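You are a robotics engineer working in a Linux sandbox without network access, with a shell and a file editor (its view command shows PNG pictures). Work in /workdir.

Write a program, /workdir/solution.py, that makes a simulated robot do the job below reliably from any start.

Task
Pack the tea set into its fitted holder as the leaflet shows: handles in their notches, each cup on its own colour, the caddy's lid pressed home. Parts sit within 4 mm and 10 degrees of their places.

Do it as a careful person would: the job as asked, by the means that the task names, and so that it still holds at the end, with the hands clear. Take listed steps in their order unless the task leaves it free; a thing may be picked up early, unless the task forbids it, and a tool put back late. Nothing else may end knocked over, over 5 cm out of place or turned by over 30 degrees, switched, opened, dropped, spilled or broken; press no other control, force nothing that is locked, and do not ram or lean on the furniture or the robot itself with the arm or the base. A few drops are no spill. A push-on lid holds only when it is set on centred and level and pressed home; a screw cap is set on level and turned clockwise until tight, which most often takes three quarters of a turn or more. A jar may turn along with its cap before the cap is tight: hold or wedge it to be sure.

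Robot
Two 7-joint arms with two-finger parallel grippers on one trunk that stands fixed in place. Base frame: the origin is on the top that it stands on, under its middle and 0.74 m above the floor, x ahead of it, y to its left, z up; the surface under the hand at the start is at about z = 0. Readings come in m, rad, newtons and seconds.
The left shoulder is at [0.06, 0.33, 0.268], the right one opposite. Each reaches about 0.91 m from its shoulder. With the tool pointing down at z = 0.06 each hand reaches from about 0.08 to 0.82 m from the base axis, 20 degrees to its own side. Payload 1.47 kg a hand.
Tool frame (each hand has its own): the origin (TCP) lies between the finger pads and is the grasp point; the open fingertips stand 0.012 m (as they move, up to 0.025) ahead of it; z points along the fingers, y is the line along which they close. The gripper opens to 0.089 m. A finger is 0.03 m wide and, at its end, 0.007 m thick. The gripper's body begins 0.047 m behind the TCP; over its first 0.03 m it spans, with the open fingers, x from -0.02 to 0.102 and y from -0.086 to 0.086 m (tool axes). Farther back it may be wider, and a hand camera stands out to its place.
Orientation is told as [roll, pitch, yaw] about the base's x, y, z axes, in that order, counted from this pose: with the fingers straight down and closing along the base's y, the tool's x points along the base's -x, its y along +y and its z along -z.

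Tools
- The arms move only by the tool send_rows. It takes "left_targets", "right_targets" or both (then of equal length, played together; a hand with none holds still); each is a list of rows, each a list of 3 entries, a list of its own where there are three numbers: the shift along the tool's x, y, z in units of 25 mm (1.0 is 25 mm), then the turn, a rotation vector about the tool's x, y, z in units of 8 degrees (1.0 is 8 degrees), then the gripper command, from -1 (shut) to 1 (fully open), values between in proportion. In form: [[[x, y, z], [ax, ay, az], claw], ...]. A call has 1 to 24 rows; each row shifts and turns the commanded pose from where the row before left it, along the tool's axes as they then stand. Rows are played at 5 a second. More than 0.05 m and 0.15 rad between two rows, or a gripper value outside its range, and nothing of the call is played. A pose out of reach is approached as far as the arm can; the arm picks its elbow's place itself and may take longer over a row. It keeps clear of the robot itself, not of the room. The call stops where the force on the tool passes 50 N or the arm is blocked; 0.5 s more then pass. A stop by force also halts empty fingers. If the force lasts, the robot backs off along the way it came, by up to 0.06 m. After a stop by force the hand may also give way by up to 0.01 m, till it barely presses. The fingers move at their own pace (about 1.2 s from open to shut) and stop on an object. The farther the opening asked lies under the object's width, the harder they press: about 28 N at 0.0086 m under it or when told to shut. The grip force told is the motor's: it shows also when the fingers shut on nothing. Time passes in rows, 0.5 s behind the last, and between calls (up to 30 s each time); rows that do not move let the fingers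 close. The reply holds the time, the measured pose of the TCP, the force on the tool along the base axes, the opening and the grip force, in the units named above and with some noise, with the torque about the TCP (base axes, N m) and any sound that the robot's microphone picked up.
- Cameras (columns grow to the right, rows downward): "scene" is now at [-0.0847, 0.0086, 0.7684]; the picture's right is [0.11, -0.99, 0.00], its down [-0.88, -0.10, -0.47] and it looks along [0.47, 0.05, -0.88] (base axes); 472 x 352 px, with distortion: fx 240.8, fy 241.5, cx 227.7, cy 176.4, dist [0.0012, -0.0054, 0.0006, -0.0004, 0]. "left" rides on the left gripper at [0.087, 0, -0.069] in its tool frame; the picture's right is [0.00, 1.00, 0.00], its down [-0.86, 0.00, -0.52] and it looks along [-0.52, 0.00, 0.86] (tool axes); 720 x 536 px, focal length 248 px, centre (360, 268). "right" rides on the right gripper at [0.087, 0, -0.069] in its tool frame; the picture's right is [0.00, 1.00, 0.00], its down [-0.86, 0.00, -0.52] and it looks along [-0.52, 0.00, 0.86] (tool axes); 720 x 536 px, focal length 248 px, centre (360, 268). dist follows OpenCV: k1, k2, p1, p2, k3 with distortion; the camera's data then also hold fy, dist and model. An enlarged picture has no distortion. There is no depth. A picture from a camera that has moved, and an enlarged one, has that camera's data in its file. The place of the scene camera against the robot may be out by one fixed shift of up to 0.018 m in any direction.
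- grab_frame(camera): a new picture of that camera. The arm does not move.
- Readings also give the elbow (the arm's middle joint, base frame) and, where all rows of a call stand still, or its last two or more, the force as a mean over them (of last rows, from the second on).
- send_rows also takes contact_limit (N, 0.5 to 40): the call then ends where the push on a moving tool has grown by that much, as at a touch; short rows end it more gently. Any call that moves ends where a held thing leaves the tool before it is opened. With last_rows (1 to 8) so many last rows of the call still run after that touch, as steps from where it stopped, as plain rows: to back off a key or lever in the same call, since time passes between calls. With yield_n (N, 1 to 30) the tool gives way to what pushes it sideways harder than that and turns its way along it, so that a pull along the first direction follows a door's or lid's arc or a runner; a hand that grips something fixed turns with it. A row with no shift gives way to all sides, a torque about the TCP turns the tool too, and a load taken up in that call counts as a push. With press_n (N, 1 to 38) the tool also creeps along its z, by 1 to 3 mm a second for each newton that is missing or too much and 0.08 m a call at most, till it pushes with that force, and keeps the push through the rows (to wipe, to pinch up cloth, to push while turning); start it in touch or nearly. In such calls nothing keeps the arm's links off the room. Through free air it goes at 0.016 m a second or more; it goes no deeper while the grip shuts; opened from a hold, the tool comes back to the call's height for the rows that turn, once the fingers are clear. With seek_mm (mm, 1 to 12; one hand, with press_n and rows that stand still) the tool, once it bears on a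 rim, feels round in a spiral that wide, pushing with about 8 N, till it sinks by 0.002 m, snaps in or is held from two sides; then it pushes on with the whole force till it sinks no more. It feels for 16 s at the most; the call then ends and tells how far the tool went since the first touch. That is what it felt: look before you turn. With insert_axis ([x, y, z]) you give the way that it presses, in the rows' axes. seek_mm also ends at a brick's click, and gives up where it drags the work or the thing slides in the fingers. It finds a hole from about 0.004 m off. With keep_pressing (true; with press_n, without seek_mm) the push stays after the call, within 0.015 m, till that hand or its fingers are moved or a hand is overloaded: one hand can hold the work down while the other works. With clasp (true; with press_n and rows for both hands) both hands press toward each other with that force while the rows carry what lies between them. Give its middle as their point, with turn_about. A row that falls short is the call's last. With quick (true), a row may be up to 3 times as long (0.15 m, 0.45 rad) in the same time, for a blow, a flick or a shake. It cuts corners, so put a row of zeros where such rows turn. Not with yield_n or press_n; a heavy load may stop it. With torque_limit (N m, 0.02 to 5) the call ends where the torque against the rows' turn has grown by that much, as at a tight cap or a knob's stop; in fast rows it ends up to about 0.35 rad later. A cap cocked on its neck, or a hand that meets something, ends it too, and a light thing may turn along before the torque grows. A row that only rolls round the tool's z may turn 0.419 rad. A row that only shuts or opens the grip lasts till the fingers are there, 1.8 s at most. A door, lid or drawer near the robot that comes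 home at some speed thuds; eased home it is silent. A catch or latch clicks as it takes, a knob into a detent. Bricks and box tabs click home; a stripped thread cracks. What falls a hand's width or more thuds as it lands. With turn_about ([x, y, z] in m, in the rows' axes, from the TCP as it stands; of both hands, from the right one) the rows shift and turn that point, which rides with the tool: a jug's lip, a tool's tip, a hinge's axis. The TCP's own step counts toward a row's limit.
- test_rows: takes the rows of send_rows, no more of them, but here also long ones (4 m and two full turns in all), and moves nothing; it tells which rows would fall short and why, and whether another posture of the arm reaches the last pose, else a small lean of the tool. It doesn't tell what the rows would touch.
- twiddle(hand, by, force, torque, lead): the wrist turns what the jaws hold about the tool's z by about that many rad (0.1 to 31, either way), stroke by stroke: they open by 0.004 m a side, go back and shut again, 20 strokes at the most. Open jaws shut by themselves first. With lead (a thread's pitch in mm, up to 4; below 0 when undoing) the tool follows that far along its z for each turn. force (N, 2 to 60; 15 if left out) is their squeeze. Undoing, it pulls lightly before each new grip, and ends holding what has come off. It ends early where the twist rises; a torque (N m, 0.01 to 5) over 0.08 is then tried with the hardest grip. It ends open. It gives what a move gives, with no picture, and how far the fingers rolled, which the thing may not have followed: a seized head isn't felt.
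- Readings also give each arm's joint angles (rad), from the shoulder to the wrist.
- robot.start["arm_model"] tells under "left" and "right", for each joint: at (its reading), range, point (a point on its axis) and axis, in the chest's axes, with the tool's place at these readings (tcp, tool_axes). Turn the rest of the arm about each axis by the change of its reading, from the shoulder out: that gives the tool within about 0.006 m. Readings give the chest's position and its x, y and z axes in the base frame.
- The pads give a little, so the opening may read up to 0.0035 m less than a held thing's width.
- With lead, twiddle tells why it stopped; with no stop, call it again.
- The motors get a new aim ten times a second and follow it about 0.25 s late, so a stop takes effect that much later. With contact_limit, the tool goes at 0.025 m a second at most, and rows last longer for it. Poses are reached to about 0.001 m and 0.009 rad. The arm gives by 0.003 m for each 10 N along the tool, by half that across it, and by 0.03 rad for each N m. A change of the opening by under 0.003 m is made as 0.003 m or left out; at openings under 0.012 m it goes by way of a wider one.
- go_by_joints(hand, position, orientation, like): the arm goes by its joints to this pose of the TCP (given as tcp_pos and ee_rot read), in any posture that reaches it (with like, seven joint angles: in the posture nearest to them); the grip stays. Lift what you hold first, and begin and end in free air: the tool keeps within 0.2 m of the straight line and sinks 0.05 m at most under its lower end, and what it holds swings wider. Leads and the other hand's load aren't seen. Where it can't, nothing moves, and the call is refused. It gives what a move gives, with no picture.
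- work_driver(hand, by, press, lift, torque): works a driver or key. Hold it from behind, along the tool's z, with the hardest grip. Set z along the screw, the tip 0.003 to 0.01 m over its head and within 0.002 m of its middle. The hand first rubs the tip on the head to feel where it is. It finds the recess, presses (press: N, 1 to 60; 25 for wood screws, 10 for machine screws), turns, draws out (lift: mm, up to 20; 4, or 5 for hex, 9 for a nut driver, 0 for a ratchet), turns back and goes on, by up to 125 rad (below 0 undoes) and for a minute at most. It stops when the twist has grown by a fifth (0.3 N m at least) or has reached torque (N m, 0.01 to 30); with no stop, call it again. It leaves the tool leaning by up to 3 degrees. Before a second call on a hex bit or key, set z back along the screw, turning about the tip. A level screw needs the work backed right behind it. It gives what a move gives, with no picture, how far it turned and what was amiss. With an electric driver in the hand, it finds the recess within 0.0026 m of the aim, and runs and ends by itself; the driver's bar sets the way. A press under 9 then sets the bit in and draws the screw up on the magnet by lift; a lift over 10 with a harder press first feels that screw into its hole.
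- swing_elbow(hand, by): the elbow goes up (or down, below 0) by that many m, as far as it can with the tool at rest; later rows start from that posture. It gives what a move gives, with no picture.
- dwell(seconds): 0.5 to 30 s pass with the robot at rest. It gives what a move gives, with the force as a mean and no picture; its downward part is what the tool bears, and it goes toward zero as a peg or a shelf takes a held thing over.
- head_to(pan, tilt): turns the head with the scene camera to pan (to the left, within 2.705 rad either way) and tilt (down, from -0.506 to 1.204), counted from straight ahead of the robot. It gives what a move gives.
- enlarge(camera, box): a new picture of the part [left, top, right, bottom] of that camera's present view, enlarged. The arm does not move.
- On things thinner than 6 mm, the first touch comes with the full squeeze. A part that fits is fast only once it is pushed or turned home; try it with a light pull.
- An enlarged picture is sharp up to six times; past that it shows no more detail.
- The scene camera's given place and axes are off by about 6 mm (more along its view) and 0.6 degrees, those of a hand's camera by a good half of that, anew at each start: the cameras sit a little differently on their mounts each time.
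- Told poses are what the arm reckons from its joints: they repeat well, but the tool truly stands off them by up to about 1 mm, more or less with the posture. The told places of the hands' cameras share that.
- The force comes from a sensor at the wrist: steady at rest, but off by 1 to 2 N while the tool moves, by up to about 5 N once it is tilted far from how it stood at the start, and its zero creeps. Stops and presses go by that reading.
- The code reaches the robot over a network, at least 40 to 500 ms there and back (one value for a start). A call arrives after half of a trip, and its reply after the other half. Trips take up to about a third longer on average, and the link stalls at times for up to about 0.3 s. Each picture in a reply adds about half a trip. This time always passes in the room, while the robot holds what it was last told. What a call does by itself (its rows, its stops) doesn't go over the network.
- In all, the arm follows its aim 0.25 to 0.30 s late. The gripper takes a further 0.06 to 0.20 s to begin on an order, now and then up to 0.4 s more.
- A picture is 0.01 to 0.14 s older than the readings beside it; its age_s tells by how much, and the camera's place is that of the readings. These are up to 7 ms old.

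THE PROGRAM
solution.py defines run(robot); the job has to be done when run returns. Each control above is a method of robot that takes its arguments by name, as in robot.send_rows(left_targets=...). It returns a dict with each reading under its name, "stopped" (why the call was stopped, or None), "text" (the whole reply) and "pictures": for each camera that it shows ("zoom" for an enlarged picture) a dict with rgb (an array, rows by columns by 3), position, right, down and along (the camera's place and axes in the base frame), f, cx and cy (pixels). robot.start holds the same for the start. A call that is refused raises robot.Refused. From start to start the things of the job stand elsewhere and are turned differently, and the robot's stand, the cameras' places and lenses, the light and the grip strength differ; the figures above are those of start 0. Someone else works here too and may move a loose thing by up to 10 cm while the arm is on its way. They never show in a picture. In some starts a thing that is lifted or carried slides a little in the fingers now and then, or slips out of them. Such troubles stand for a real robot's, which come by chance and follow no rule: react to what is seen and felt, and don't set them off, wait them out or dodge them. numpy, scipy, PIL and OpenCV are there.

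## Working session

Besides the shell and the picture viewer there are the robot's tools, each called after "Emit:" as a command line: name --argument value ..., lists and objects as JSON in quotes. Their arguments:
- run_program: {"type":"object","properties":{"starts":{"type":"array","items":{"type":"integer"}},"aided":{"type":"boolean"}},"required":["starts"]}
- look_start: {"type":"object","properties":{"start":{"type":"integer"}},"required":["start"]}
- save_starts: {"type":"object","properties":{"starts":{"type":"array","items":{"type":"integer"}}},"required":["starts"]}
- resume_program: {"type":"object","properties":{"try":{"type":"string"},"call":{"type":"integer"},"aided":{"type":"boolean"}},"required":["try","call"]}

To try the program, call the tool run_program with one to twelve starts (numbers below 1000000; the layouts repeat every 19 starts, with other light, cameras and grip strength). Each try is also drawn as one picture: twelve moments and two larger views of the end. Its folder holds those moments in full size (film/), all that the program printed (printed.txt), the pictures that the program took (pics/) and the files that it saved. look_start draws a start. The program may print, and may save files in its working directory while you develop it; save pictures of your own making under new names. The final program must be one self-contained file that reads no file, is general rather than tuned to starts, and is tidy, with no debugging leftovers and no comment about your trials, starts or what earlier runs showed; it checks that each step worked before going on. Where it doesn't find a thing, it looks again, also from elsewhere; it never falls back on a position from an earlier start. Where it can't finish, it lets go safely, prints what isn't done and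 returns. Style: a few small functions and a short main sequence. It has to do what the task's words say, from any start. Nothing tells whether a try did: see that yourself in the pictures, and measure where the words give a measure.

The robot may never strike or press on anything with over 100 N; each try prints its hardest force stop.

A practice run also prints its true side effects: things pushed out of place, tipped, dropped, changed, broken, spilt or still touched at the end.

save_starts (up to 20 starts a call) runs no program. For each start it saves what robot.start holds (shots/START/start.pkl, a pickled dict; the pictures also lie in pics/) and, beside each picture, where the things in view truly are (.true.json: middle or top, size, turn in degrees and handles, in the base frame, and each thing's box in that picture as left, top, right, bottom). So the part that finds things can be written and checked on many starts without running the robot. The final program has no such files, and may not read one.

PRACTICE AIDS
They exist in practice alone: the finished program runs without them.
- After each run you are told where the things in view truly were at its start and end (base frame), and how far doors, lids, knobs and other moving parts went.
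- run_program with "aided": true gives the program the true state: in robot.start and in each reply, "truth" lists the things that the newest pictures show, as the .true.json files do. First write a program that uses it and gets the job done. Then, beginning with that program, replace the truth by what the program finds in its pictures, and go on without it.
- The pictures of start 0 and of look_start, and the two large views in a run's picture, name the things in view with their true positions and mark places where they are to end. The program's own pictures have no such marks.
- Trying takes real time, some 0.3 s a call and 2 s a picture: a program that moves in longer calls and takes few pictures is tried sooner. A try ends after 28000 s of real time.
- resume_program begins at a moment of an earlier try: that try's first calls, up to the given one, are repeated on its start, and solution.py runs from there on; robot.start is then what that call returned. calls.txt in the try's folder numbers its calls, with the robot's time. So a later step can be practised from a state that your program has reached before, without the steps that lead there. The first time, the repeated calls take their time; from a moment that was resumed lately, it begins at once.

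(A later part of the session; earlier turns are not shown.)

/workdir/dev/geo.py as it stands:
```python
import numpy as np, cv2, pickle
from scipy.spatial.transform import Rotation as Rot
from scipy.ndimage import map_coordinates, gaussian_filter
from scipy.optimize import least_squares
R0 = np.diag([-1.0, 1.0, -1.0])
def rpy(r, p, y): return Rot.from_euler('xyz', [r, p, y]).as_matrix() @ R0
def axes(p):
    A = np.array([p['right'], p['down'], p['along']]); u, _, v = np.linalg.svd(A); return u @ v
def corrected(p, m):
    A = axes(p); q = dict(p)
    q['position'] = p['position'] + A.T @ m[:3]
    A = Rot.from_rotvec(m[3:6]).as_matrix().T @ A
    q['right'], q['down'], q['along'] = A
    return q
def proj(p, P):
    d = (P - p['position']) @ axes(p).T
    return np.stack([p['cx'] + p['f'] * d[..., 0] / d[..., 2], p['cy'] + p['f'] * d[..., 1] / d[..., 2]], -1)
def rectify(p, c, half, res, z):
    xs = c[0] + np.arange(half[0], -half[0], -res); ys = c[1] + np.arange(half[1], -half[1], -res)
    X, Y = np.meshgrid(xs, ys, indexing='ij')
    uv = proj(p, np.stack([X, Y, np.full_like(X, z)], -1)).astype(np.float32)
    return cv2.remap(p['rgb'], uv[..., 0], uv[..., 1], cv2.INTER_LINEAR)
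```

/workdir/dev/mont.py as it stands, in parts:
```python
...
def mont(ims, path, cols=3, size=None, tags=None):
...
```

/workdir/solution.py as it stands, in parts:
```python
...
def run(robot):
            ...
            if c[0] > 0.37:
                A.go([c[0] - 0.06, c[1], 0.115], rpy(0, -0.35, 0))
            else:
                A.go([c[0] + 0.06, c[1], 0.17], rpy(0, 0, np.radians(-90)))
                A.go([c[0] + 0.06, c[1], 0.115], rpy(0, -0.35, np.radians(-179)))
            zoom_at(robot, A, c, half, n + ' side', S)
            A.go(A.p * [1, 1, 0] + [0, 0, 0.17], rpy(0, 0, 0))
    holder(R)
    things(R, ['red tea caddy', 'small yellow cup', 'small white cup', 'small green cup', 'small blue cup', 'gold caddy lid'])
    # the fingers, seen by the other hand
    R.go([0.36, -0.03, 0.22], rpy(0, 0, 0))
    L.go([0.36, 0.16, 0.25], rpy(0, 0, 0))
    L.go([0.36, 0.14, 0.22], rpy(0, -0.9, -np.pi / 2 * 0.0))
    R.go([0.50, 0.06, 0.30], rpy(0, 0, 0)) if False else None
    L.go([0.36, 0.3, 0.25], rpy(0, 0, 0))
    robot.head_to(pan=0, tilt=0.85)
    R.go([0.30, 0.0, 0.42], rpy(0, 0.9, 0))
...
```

View /workdir/view/a.png

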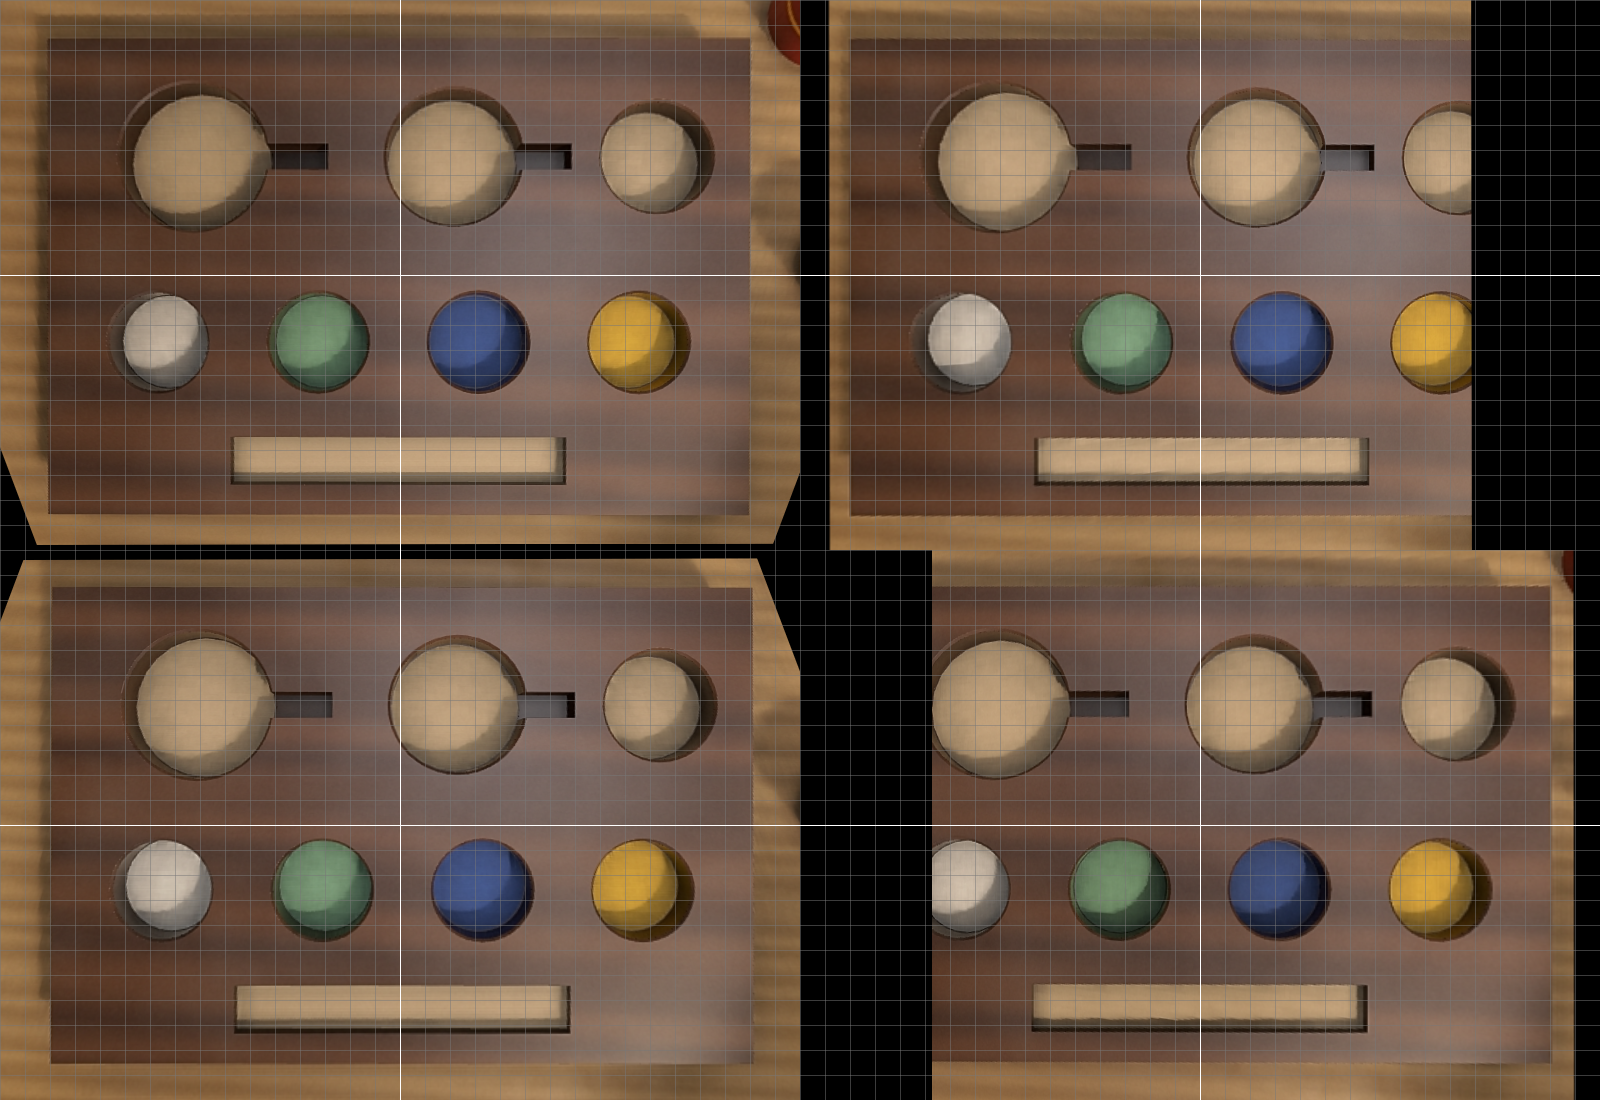

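```bash
cd /workdir; cat > dev/vis0.py <<'EOF'
import numpy as np, cv2, pickle
from scipy.spatial.transform import Rotation
MM = 1e-3
def frame(position=(0, 0, 0), turn=(0, 0, 0)):
    T = np.eye(4); T[:3, :3] = Rotation.from_rotvec(turn).as_matrix(); T[:3, 3] = position; return T
def apply(T, P): return P @ T[:3, :3].T + T[:3, 3]
inv = np.linalg.inv
def unit(v): return v / np.linalg.norm(v, axis=-1, keepdims=True)
def ring(r, z, x=0, y=0, n=48):
    a = np.arange(n) * 2 * np.pi / n
    return np.c_[x + r * np.cos(a), y + r * np.sin(a), np.full(n, z)] * MM
def lathe(*prof): return np.vstack([ring(r, z) for r, z in prof])
def rect(x0, x1, y0, y1, z): return np.array([[x0, y0, z], [x1, y0, z], [x1, y1, z], [x0, y1, z]]) * MM
SPH = np.vstack([ring(np.cos(b), np.sin(b), n=12) for b in np.linspace(-1.3, 1.3, 7)])
def tube(*knots):
    balls = [SPH * r + np.array([x, 0, z]) * MM for x, z, r in knots]
    return [np.vstack(p) for p in zip(balls, balls[1:])]
def along(loop, step=2 * MM):
    d = np.roll(loop, -1, 0) - loop
    s = np.r_[0, np.cumsum(np.linalg.norm(d, axis=1))]
    t = np.arange(step / 2, s[-1], step)
    k = np.searchsorted(s, t) - 1
    T = d[k] / (s[k + 1] - s[k])[:, None]
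    return loop[k] + T * (t - s[k])[:, None], T
class View:
    def __init__(s, pic, mount=np.eye(4)):
        told = np.eye(4); told[:3, :3] = Rotation.from_matrix(np.c_[pic['right'], pic['down'], pic['along']]).as_matrix(); told[:3, 3] = pic['position']
        s.told = told; s.cam = told @ mount; s.f = pic['f']; s.c = np.array([pic['cx'], pic['cy']]) + OFF
        s.rgb = pic['rgb']; s.img = cv2.GaussianBlur(np.sqrt(pic['rgb'].astype(np.float32) / 255), (0, 0), 0.8)
    def px(s, P):
        q = apply(inv(s.cam), P); return (q[..., :2] / q[..., 2:] * s.f + s.c).astype(np.float32)
    def sample(s, P):
        uv = s.px(P); return cv2.remap(s.img, uv[..., 0], uv[..., 1], cv2.INTER_LINEAR, borderMode=cv2.BORDER_REPLICATE)
OFF = -0.5
def outline(solids, lines, T, v):
    out = [along(apply(T, l)) for l in lines]
    W = [apply(T, s) for s in solids]; U = [v.px(w) for w in W]
    idx = [cv2.convexHull(u, returnPoints=False)[:, 0] for u in U]
    for i, w in enumerate(W):
        P, D = along(w[idx[i]]); uv = v.px(P); keep = np.ones(len(P), bool)
        for j in range(len(W)):
            if j != i:
                h = U[j][idx[j]]; e = np.roll(h, -1, 0) - h
                keep &= ~((e[:, 0] * (uv[:, None, 1] - h[:, 1]) - e[:, 1] * (uv[:, None, 0] - h[:, 0])) > 0).all(1)
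        out.append((P[keep], D[keep]))
    P, D = np.vstack([o[0] for o in out]), np.vstack([o[1] for o in out])
    uv = v.px(P); ok = (uv > 3).all(1) & (uv < np.array(v.rgb.shape[1::-1]) - 4).all(1)
    P, D = P[ok], D[ok]
    return P, D, unit(np.cross(P - v.cam[:3, 3], D))
def edges(v, P, D, N, sigma):
    pix = np.linalg.norm(P.mean(0) - v.cam[:3, 3]) / v.f
    sigma = max(sigma, pix)
    s = np.arange(-np.ceil(3 * sigma / pix * 2) - 2, np.ceil(3 * sigma / pix * 2) + 3) * pix / 2
    prof = sum(v.sample((P + t * D)[:, None] + s[:, None] * N[:, None]) for t in (-0.6 * MM, 0, 0.6 * MM)) / 3
    g = np.linalg.norm(prof[:, 2:] - prof[:, :-2], axis=2)
    peak = (g[:, 1:-1] > g[:, 2:]) & (g[:, 1:-1] >= g[:, :-2])
    sub = 0.5 * (g[:, 2:] - g[:, :-2]) / np.maximum(2 * g[:, 1:-1] - g[:, 2:] - g[:, :-2], 1e-9)
    g = g[:, 1:-1]; at = s[2:-2] + np.where(peak, sub, 0) * pix / 2
    w = peak * g ** 2 / (g ** 2 + 0.025 ** 2) * np.exp(-0.5 * (at / sigma) ** 2)
    m = w.sum(1)
    return (w * at).sum(1) / (m + 1e-9), m / (m + 0.15)
def fit(solids, lines, T, views, free=range(6), sigmas=(3, 2, 2, 1.5, 1, 1, .7, .5, .35, .25, .25)):
    free = list(free)
    for sg in sigmas:
        J, r, w = [], [], []
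        for v in views:
            P, D, N = outline(solids, lines, T, v)
            off, wt = edges(v, P, D, N, sg * MM)
            J.append(np.c_[N, np.cross(P - T[:3, 3], N)]); r.append(off); w.append(wt)
        J, r, w = np.vstack(J)[:, free], np.concatenate(r), np.concatenate(w)
        x = np.zeros(6); x[free] = np.linalg.solve(J.T @ (J * w[:, None]) + np.diag(np.array([.1, .1, .1, 1e-4, 1e-4, 1e-4])[free]), J.T @ (w * r))
        T2 = frame(T[:3, 3] + x[:3], x[3:]); T2[:3, :3] = T2[:3, :3] @ T[:3, :3]; T = T2
    return T, w.mean()
def draw(v, solids, lines, T, im=None, col=(0, 255, 255)):
    im = v.rgb.copy() if im is None else im
    for u in v.px(outline(solids, lines, T, v)[0]): cv2.circle(im, (int(u[0] * 16), int(u[1] * 16)), 18, col, -1, cv2.LINE_AA, 4)
    return im
EOF
cat > dev/calib0.py <<'EOF'
import sys; sys.path.insert(0,'dev')
from vis0 import *; import vis0; from mont import mont
A=pickle.load(open('runs/004_start14/views.pkl','rb')); B=pickle.load(open('runs/005_start14/views.pkl','rb'))
def holder(p):
    L=[rect(-95,95,-140,140,0), rect(p[0],p[1],-p[2],p[2],0), ring(p[3],0,p[4],p[5]), ring(p[6],0,p[4],p[7]), ring(p[8],0,p[4],p[9])]
    L+=[ring(p[10],0,p[11],y*p[12]) for y in (-3,-1,1,3)]
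    return L
p0=np.array([-83.5,-64.5,67,30,47,82,27.8,-22,22.8,-104,20.6,-27,32.])
def joint(pics,p,T,mount,fitp=True):
    for sg in (1.5,1,1,.7,.5,.4,.3,.3,.3,.3):
        J,r,w=[],[],[]
        for pic in pics:
            v=View(pic,mount); L=holder(p)
            P,D,N=outline([],L,T,v); off,wt=edges(v,P,D,N,sg*MM)
            # shape jacobian by nearest point
            from scipy.spatial import cKDTree
            Js=[]
            for k in range(len(p)):
                q=p.copy(); q[k]+=0.2
                P2,D2=map(np.vstack,zip(*[along(apply(T,l),0.25*MM) for l in holder(q)]))
                i=cKDTree(P2).query(P)[1]; d=P2[i]-P; d-=D2[i]*(d*D2[i]).sum(1,keepdims=True)
                Js.append((d*N).sum(1)/0.2)
            Rc=v.cam[:3,:3]
            J.append(np.c_[N,np.cross(P-T[:3,3],N),-N@Rc,-np.cross(P-v.cam[:3,3],N)@Rc,np.array(Js).T*fitp]); r.append(off); w.append(wt)
        J,r,w=np.vstack(J),np.concatenate(r),np.concatenate(w)
        reg=np.r_[[1e-3]*3,1e3,1e3,1e-6,[1.0]*3,[.1]*3,[1e-7]*len(p)]
        x=np.linalg.solve(J.T@(J*w[:,None])+np.diag(reg),J.T@(w*r))
        T2=frame(T[:3,3]+x[:3],x[3:6]); T2[:3,:3]=T2[:3,:3]@T[:3,:3]; T=T2
        mount=mount@frame(x[6:9],x[9:12]); p=p+x[12:]
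    print('T',np.round(T[:3,3]*1e3,2),np.round(np.degrees(Rotation.from_matrix(T[:3,:3]).as_rotvec()),2),'mount',np.round(mount[:3,3]*1e3,2),np.round(np.degrees(Rotation.from_matrix(mount[:3,:3]).as_rotvec()),3),'w',w.mean(),'rms',np.sqrt((w*r*r).sum()/w.sum())*1e3)
    print(np.round(p,2)); return p,T,mount
T0=frame([.32,-.02,.034])
p,T,ml=joint([s['pic'] for s in A[:20]],p0,T0,np.eye(4))
mont([draw(View(A[i]['pic'],ml),[],holder(p),T) for i in (1,4,8,12)],'view/a.png',2)
p2,T2,mr=joint([s['pic'] for s in B[:4]],p,T0,np.eye(4),False)
pickle.dump((ml,mr),open('dev/mount14.pkl','wb'))
for s in A[:20]:
    Tk,q=fit([],holder(p),T,[View(s['pic'],ml)],(0,1,2,5),(1,.7,.5,.3,.3)); print(s['tag'],np.round(Tk[:3,3]*1e3,2),round(q,2))
EOF
python3 dev/calib0.py
```

```text
T [319.8  -20.04  34.25] [-0.    0.    0.21] mount [-1.3   0.93  1.3 ] [ 0.256  0.162 -0.165] w 0.8280250730927713 rms 0.13751608984656064
[ -82.96  -63.97   66.71   29.61   47.91   81.52   27.73  -22.14   22.73
 -103.06   20.25  -26.4    31.98]
T [319.95 -20.08  39.98] [0.   0.   0.04] mount [-0.26 -1.01 -1.22] [-0.158 -0.382 -0.039] w 0.8362955164087951 rms 0.18552711384165219
[ -82.96  -63.97   66.71   29.61   47.91   81.52   27.73  -22.14   22.73
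 -103.06   20.25  -26.4    31.98]
holder0 [319.81 -19.99  34.33] 0.83
holderq0 [319.76 -19.92  34.47] 0.85
holderq0 [319.72 -19.93  34.17] 0.84
holderq0 [319.64 -19.84  34.74] 0.81
holderq0 [319.67 -20.23  34.71] 0.79
holder90 [319.86 -20.04  34.23] 0.84
holderq90 [319.79 -19.99  34.57] 0.84
holderq90 [319.76 -20.01  34.3 ] 0.82
holderq90 [319.81 -20.    34.5 ] 0.81
holderq90 [319.8  -19.96  34.18] 0.8
holder180 [319.81 -20.06  34.31] 0.84
holderq180 [319.83 -19.97  34.4 ] 0.83
holderq180 [319.92 -20.23  34.65] 0.84
holderq180 [319.92 -20.34  33.81] 0.84
holderq180 [319.9  -20.05  34.16] 0.83
holder270 [319.84 -20.06  34.15] 0.84
holderq270 [319.79 -19.92  34.32] 0.82
holderq270 [319.62 -20.07  33.81] 0.85
holderq270 [319.76 -20.01  34.28] 0.81
holderq270 [319.62 -19.9   34.01] 0.83
```

View /workdir/view/a.png

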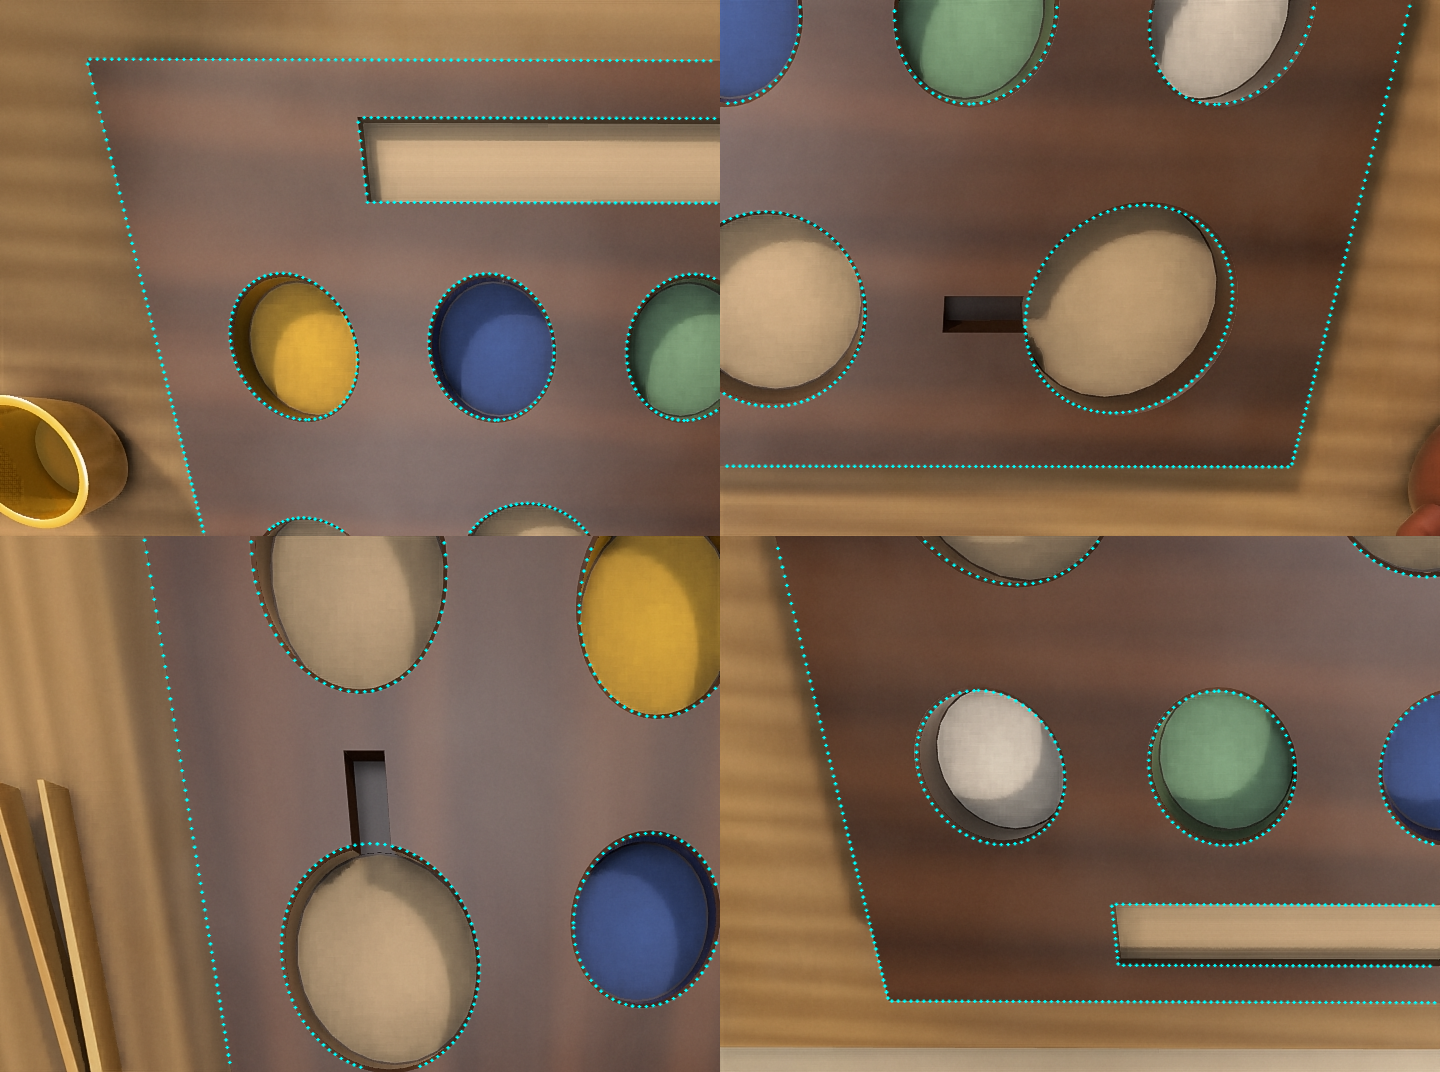

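```bash
cd /workdir; sed -i 's/reg=np.r_\[\[1e-3\]\*3,1e3,1e3,1e-6,/reg=np.r_[1e-3,1e-3,1e6,1e3,1e3,1e3,/; s/\[1.0\]\*3,\[.1\]\*3/[.01]*3,[.001]*3/; s/for sg in (1.5,1,1,/for sg in (3,3,2,2,1.5,1,1,/' dev/calib0.py; python3 dev/calib0.py | head -6
cat > dev/shape.py <<'EOF'
import sys; sys.path.insert(0,'dev')
from vis0 import *; from mont import mont
from scipy.spatial import cKDTree
A=pickle.load(open('runs/004_start14/views.pkl','rb')); B=pickle.load(open('runs/005_start14/views.pkl','rb'))
ml,mr=pickle.load(open('dev/mount14.pkl','rb'))
def views(n): return [View(s['pic'],ml) for s in A[:33] if s['tag'] in (n+' top',n+' side')]+[View(s['pic'],mr) for s in B[:16] if s['tag'] in (n+' top',n+' side')]
def section(v,T,half=(35,70),res=0.1,az=None):
    """picture mapped on the upright plane through the axis that faces the camera"""
    d=v.cam[:3,3]-T[:3,3]; e=unit(np.array([-d[1],d[0],0])) if az is None else np.array([np.cos(az),np.sin(az),0])
    r=np.arange(-half[0],half[0],res); z=np.arange(half[1],-10,-res)
    P=T[:3,3]+MM*(r[None,:,None]*e+z[:,None,None]*np.array([0,0,1]))
    uv=v.px(P); im=cv2.remap(v.rgb,uv[...,0],uv[...,1],cv2.INTER_LINEAR)
    k=int(round(5/res)); im[::k]=im[::k]//2+70; im[:,::k]=im[:,::k]//2+70; im[::2*k]=im[::2*k]//2+100; im[:,int(half[0]/res)]=255
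    return im
def shapefit(model,p,T,vs,free=(0,1),sig=(1.5,1,1,.7,.7,.5,.4,.3,.3,.3),fixed=()):
    p=np.array(p,float); free=list(free)
    for sg in sig:
        J,r,w=[],[],[]
        for v in vs:
            P,D,N=outline(*model(p),T,v); off,wt=edges(v,P,D,N,sg*MM); Js=[]
            dist=np.linalg.norm(P-v.cam[:3,3],axis=1); ray=unit(P-v.cam[:3,3])
            for k in range(len(p)):
                q=p.copy(); q[k]+=0.3
                P2,D2,N2=outline(*model(q),T,v)
                ray2=unit(P2-v.cam[:3,3]); dd,i=cKDTree(ray2).query(ray)
                j=(ray2[i]*N2[i]).sum(1)-(ray*N2[i]).sum(1); j=j*dist*np.sign((N*N2[i]).sum(1))
                base=0
                Js.append(np.clip(j/0.3,-1.5e-3,1.5e-3)*(k not in fixed))
            J.append(np.c_[np.c_[N,np.cross(P-T[:3,3],N)][:,free],np.array(Js).T]); r.append(off); w.append(wt)
        J,r,w=np.vstack(J),np.concatenate(r),np.concatenate(w)
        x=np.linalg.solve(J.T@(J*w[:,None])+np.diag(np.r_[np.array([.1,.1,.1,1e-4,1e-4,1e-4])[free],[1e-6]*len(p)]),J.T@(w*r))
        y=np.zeros(6); y[free]=x[:len(free)]
        T2=frame(T[:3,3]+y[:3],y[3:]); T2[:3,:3]=T2[:3,:3]@T[:3,:3]; T=T2; p=p+x[len(free):]
    print(np.round(T[:3,3]*1e3,2),'yaw',np.round(np.degrees(np.arctan2(T[1,0],T[0,0])),1),np.round(p,2),'w',round(w.mean(),2),'rms',round(np.sqrt((w*r*r).sum()/w.sum())*1e3,2))
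    return p,T
if __name__=='__main__':
    pos={'small yellow cup':(.327,-.211),'small white cup':(.427,-.417),'red tea caddy':(.434,-.201),'gold caddy lid':(.255,-.26),'clay teapot lid':(.428,.378),'deep infuser':(.35,.301),'shallow sieve':(.307,.367),'small green cup':(.329,-.32)}
    mont([section(views(n)[1],frame([*c,.006]),res=0.14) for n,c in pos.items()],'view/a.png',4)
EOF
python3 dev/shape.py
```

```text
T [319.79 -20.01  34.  ] [-0. -0.  0.] mount [-1.27  1.21  1.72] [0.327 0.068 0.009] w 0.8212800244636665 rms 0.18021465716181187
[ -81.32  -63.97   65.7    29.55   47.9    81.56   27.1   -21.6    22.71
 -103.13   19.76  -25.99   31.86]
T [319.89 -20.12  34.  ] [ 0.  0. -0.] mount [-0.23 -4.34  4.01] [-0.194 -0.4   -0.013] w 0.8264333781212194 rms 0.26098956774661547
[ -81.32  -63.97   65.7    29.55   47.9    81.56   27.1   -21.6    22.71
 -103.13   19.76  -25.99   31.86]
```

View /workdir/view/a.png

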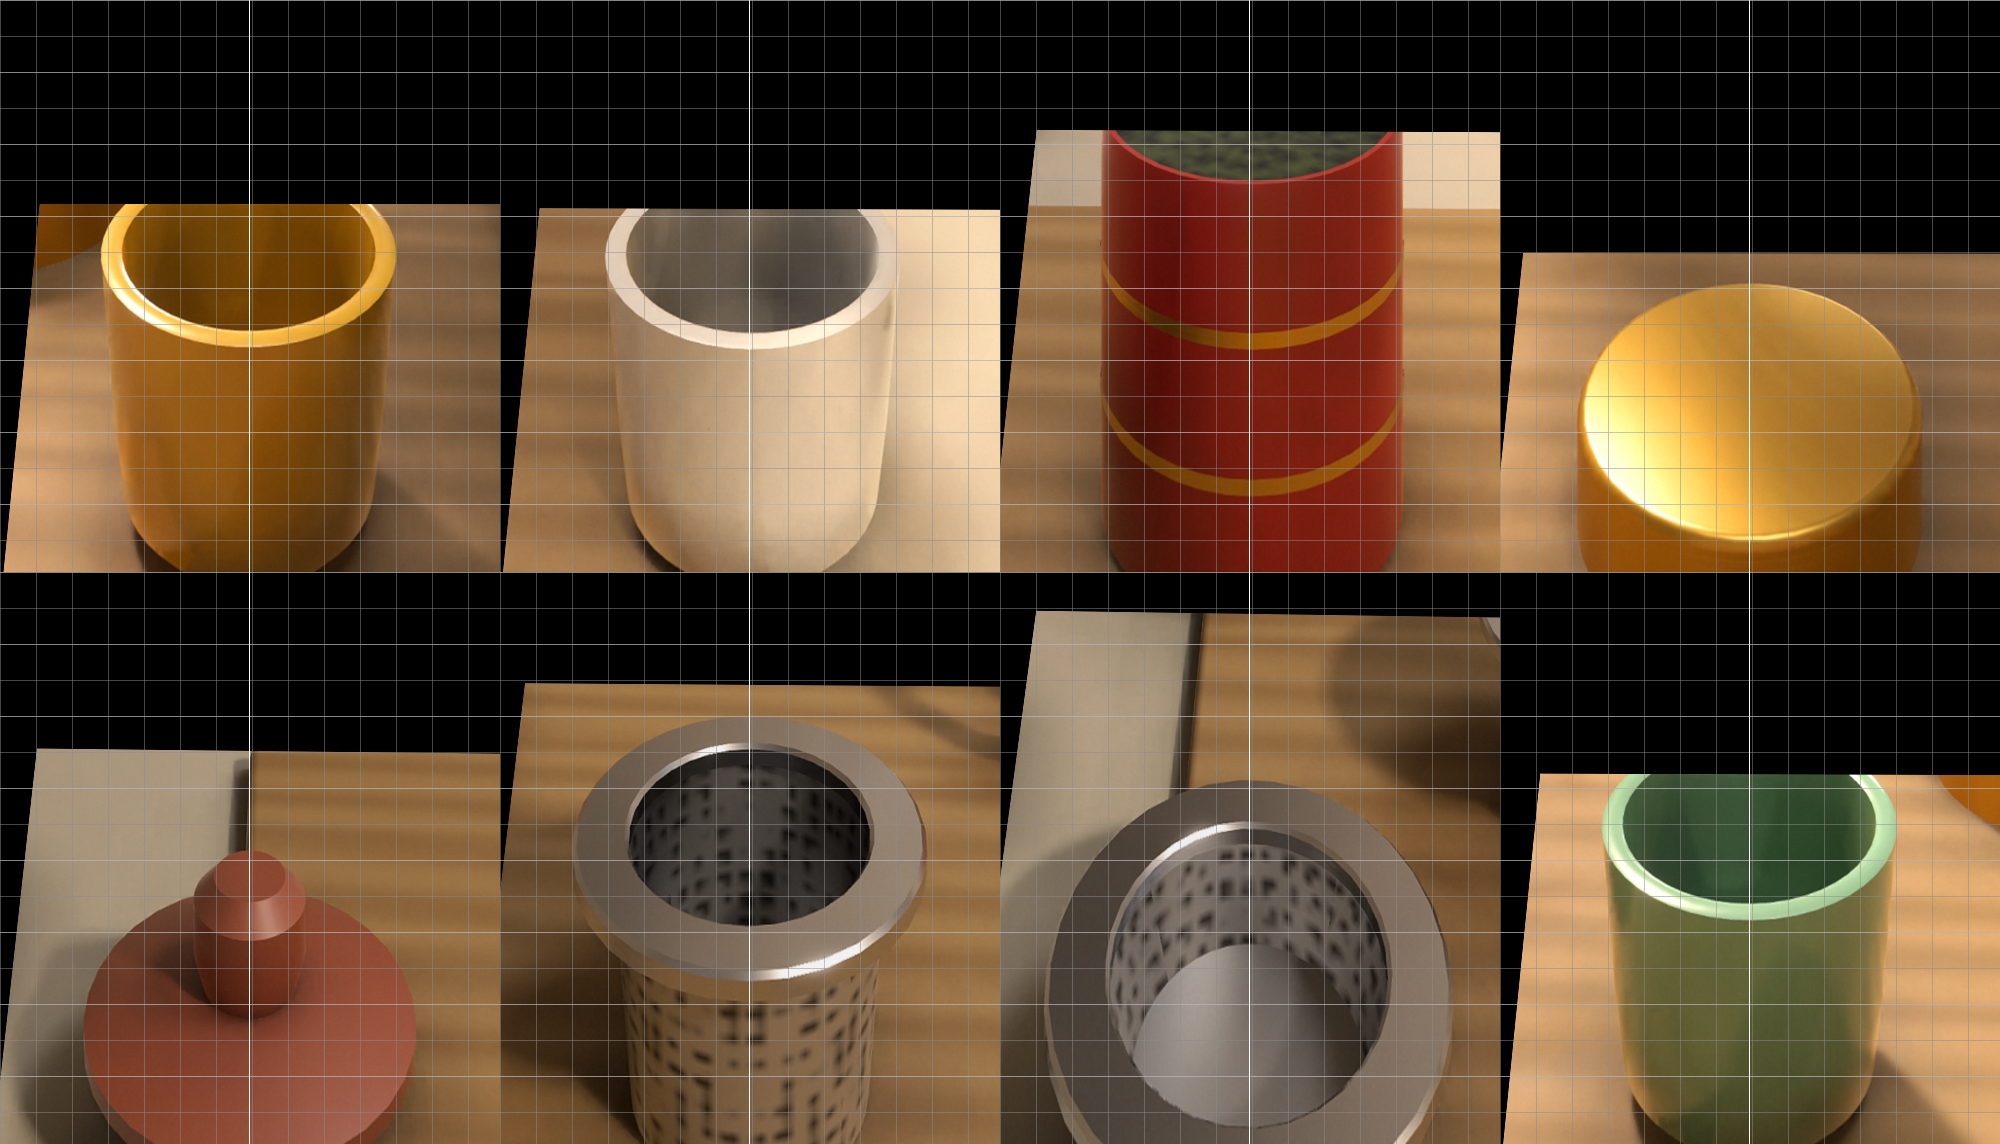

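```bash
cd /workdir; python3 - <<'EOF'
s=open('dev/calib0.py').read()
s=s.replace("for sg in (3,3,2,2,1.5,1,1,.7,.5,.4,.3,.3,.3,.3):","for k,sg in enumerate((3,3,2,2,1.5,1,1,.7,.5,.4,.3,.3,.3,.3,.3,.3)):").replace("np.array(Js).T*fitp","np.array(Js).T*fitp*(sg<.6)").replace("for k in range(len(p)):","for k in range(len(p)):").replace("p0=np.array([-83.5,-64.5,67,30,47,82,27.8,-22,22.8,-104,20.6,-27,32.])","p0=np.array([-83,-64,66.8,29.8,47.8,81.6,27.7,-22,22.7,-103,20.4,-26.4,32.])")
open('dev/calib0.py','w').write(s)
EOF
python3 dev/calib0.py | head -6
cat > dev/shape2.py <<'EOF'
import sys; sys.path.insert(0,'dev')
from shape import *
ims=[]
def go(n,c,model,p,yaw=0,free=(0,1),**k):
    vs=views(n); T=frame([*c,.006],[0,0,np.radians(yaw)])
    T,q=fit(*model(np.array(p,float)),T,vs,[f for f in free],(2,1.5,1,1,.7,.5))
    print(n,end=' '); p,T=shapefit(model,p,T,vs,free,sig=(.7,.7,.5,.5,.4,.3,.3,.3),**k)
    ims.extend(draw(v,*model(p),T) for v in vs); return p,T
cup=lambda p:([lathe((p[0],0),(p[1],3),(p[2],p[3]))],[ring(p[2],p[3]),ring(p[4],p[5])])
for n,c in (('small yellow cup',(.327,-.211)),('small white cup',(.427,-.417)),('small green cup',(.329,-.32)),('small blue cup',(.288,-.396))):
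    go(n,c,cup,[15.5,17,20.2,35.5,17.5,36])
del ims[2:]
go('red tea caddy',(.434,-.201),lambda p:([lathe((p[0],0),(p[1],p[2]))],[ring(p[1],p[2]),ring(p[3],p[2])]),[20.7,20.7,56,19.7])
go('gold caddy lid',(.255,-.26),lambda p:([lathe((p[0],0),(p[1],p[2]),(p[3],p[4]))],[ring(p[3],p[4])]),[23.7,23.7,14,22.7,15])
go('clay teapot lid',(.428,.378),lambda p:([lathe((p[0],p[1]),(p[0],p[2])),lathe((6,13),(p[3],p[4]),(p[5],p[6]))],[ring(p[5],p[6]),ring(p[3],p[4])]),[23,6,8.5,7.7,25,5,28])
go('deep infuser',(.35,.301),lambda p:([lathe((p[0],0),(p[1],31)),lathe((p[2],p[3]),(p[2],p[4]))],[ring(p[5],p[6])]),[16,17.5,24,31.5,34.5,16.7,34.5])
go('shallow sieve',(.307,.367),lambda p:([lathe((p[0],0),(p[1],13)),lathe((p[2],p[3]),(p[2],p[4]))],[ring(p[5],p[6])]),[18,20,27.5,13.5,16.5,19,16.5])
mont(ims,'view/a.png',4,(500,372))
EOF
python3 dev/shape2.py
```

```text
T [319.8  -20.02  34.  ] [0. 0. 0.] mount [-1.41  0.95  1.59] [0.285 0.085 0.024] w 0.8336824997650816 rms 0.12490241370052542
[ -82.97  -63.97   66.9    29.68   47.94   81.36   27.88  -22.     22.78
 -103.03   20.52  -26.05   32.03]
T [319.91 -20.06  34.  ] [ 0. -0. -0.] mount [-0.32 -4.07  3.86] [-0.157 -0.386 -0.01 ] w 0.8332657197113728 rms 0.19536568005971908
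[ -82.97  -63.97   66.9    29.68   47.94   81.36   27.88  -22.     22.78
 -103.03   20.52  -26.05   32.03]
small yellow cup [ 326.48 -211.26    6.  ] yaw 0.0 [14.16 17.36 20.22 35.55 17.92 35.92] w 0.82 rms 0.2
small white cup [ 427.32 -417.36    6.  ] yaw 0.0 [14.57 17.53 20.6  35.67 17.67 35.7 ] w 0.84 rms 0.06
small green cup [ 329.07 -320.23    6.  ] yaw 0.0 [13.72 17.04 20.51 36.17 17.7  36.18] w 0.86 rms 0.11
small blue cup [ 288.06 -396.31    6.  ] yaw 0.0 [13.34 16.87 20.46 36.46 17.68 36.46] w 0.86 rms 0.1
red tea caddy [ 433.49 -201.22    6.  ] yaw 0.0 [20.76 20.64 56.46 19.88] w 0.84 rms 0.11
gold caddy lid [ 254.8 -260.1    6. ] yaw 0.0 [23.81 23.54 12.74 22.88 15.19] w 0.84 rms 0.12
clay teapot lid [427.85 377.82   6.  ] yaw 0.0 [22.99  6.4   9.05  7.87 24.7   5.   27.58] w 0.8 rms 0.15
deep infuser [349.35 301.01   6.  ] yaw 0.0 [16.44 18.26 24.14 31.57 34.91 16.68 34.49] w 0.86 rms 0.07
shallow sieve [306.51 367.08   6.  ] yaw 0.0 [18.   20.   27.71 13.69 16.72 19.17 16.42] w 0.86 rms 0.1
```

View /workdir/view/a.png

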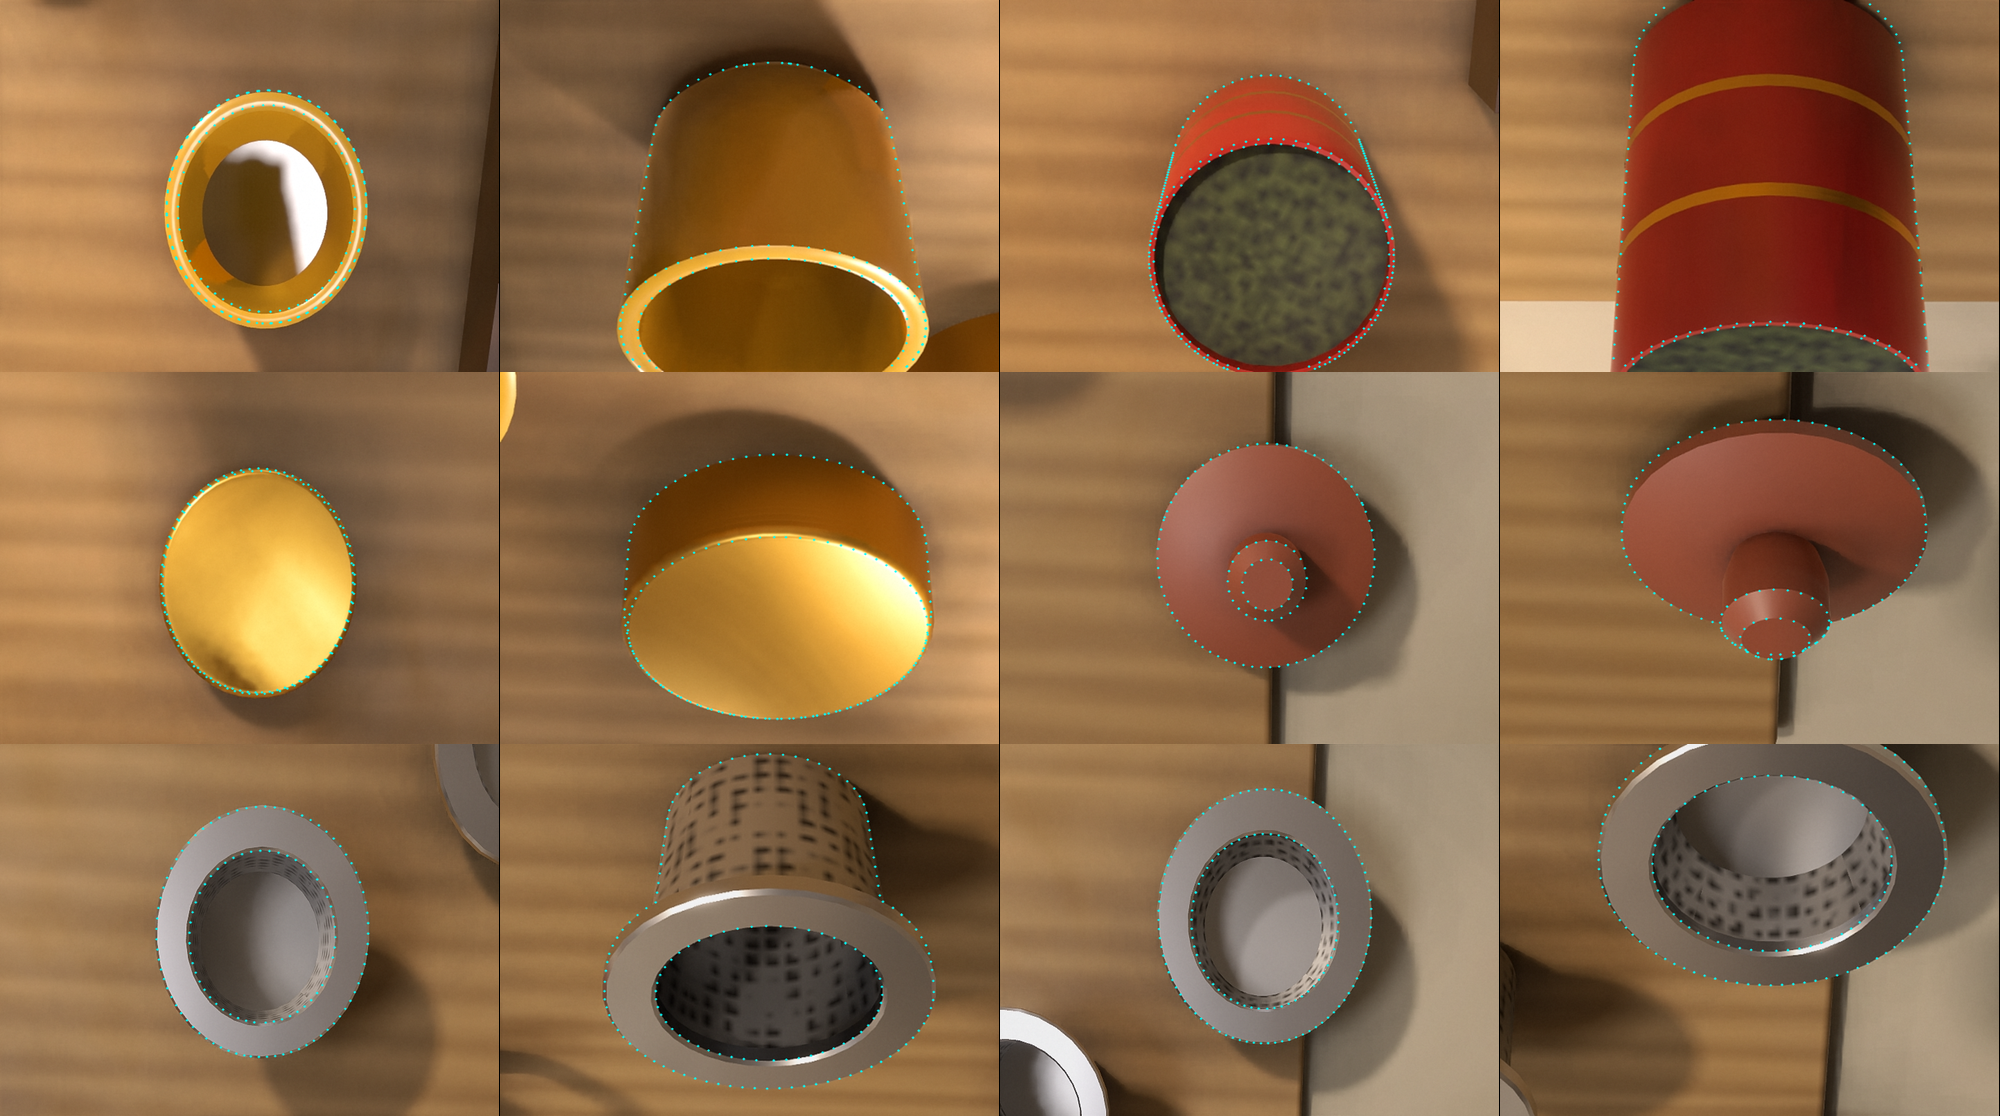

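```bash
cd /workdir; cat > dev/shape3.py <<'EOF'
import sys; sys.path.insert(0,'dev')
from shape import *
from geo import rectify
ims=[]
# handle direction = truth yaw; centre of the body from the rim
vs=views('clay teapot'); T=frame([.425,.201,.006],[0,0,np.radians(110)])
T,q=fit([],[ring(19.7,52)],T,vs,(0,1)); print(T[:3,3],q)
p,T=shapefit(lambda p:([],[ring(p[0],p[1])]),[19.7,52],T,vs)
ims.append(section(vs[1],T,(65,70),0.13,az=np.radians(110)))
vs=views('white pitcher'); T=frame([.233,.221,.006],[0,0,np.radians(119)])
T=frame([.233+.005,.221-.008,.006],[0,0,np.radians(119)])
T,q=fit([],[ring(25.5,58),ring(22.5,58)],T,vs,(0,1),(5,5,4,4,3,3,2,2,1,1,.5)); print(T[:3,3],q)
p,T=shapefit(lambda p:([],[ring(p[0],p[1]),ring(p[2],p[1])]),[25.5,58,22.5],T,vs)
ims.append(section(vs[1],T,(65,70),0.13,az=np.radians(119)))
def top(v,T,z,half=(70,30),res=0.14):
    x=np.arange(-half[0],half[0],res); y=np.arange(half[1],-half[1],-res)
    P=apply(T,MM*np.stack([*np.meshgrid(x,y),np.full((len(y),len(x)),z)],-1))
    uv=v.px(P); im=cv2.remap(v.rgb,uv[...,0],uv[...,1],cv2.INTER_LINEAR)
    for g in np.arange(-half[0],half[0],5): i=int((g+half[0])/res); im[:,i]=im[:,i]//2+(100 if g%10==0 else 60) if g else 255
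    for g in np.arange(-half[1],half[1],5): i=int((g+half[1])/res); im[i]=im[i]//2+(100 if g%10==0 else 60) if g else 255
    return im
ims.append(top(vs[0],T,52)); 
vs=views('bamboo tongs'); T=frame([.465,-.02,.006],[0,0,np.radians(-90)])
ims.append(top(vs[0],T,15))
mont(ims,'view/a.png',2)
EOF
python3 dev/shape3.py
```

```text
[0.42437472 0.19998675 0.006     ] 0.7955421871338635
[424.73 199.99   6.  ] yaw 110.0 [19.96 51.54] w 0.86 rms 0.12
[0.2345855  0.21698094 0.006     ] 0.8199137184925107
[234.51 216.97   6.  ] yaw 119.0 [26.07 58.01 22.97] w 0.84 rms 0.13
```

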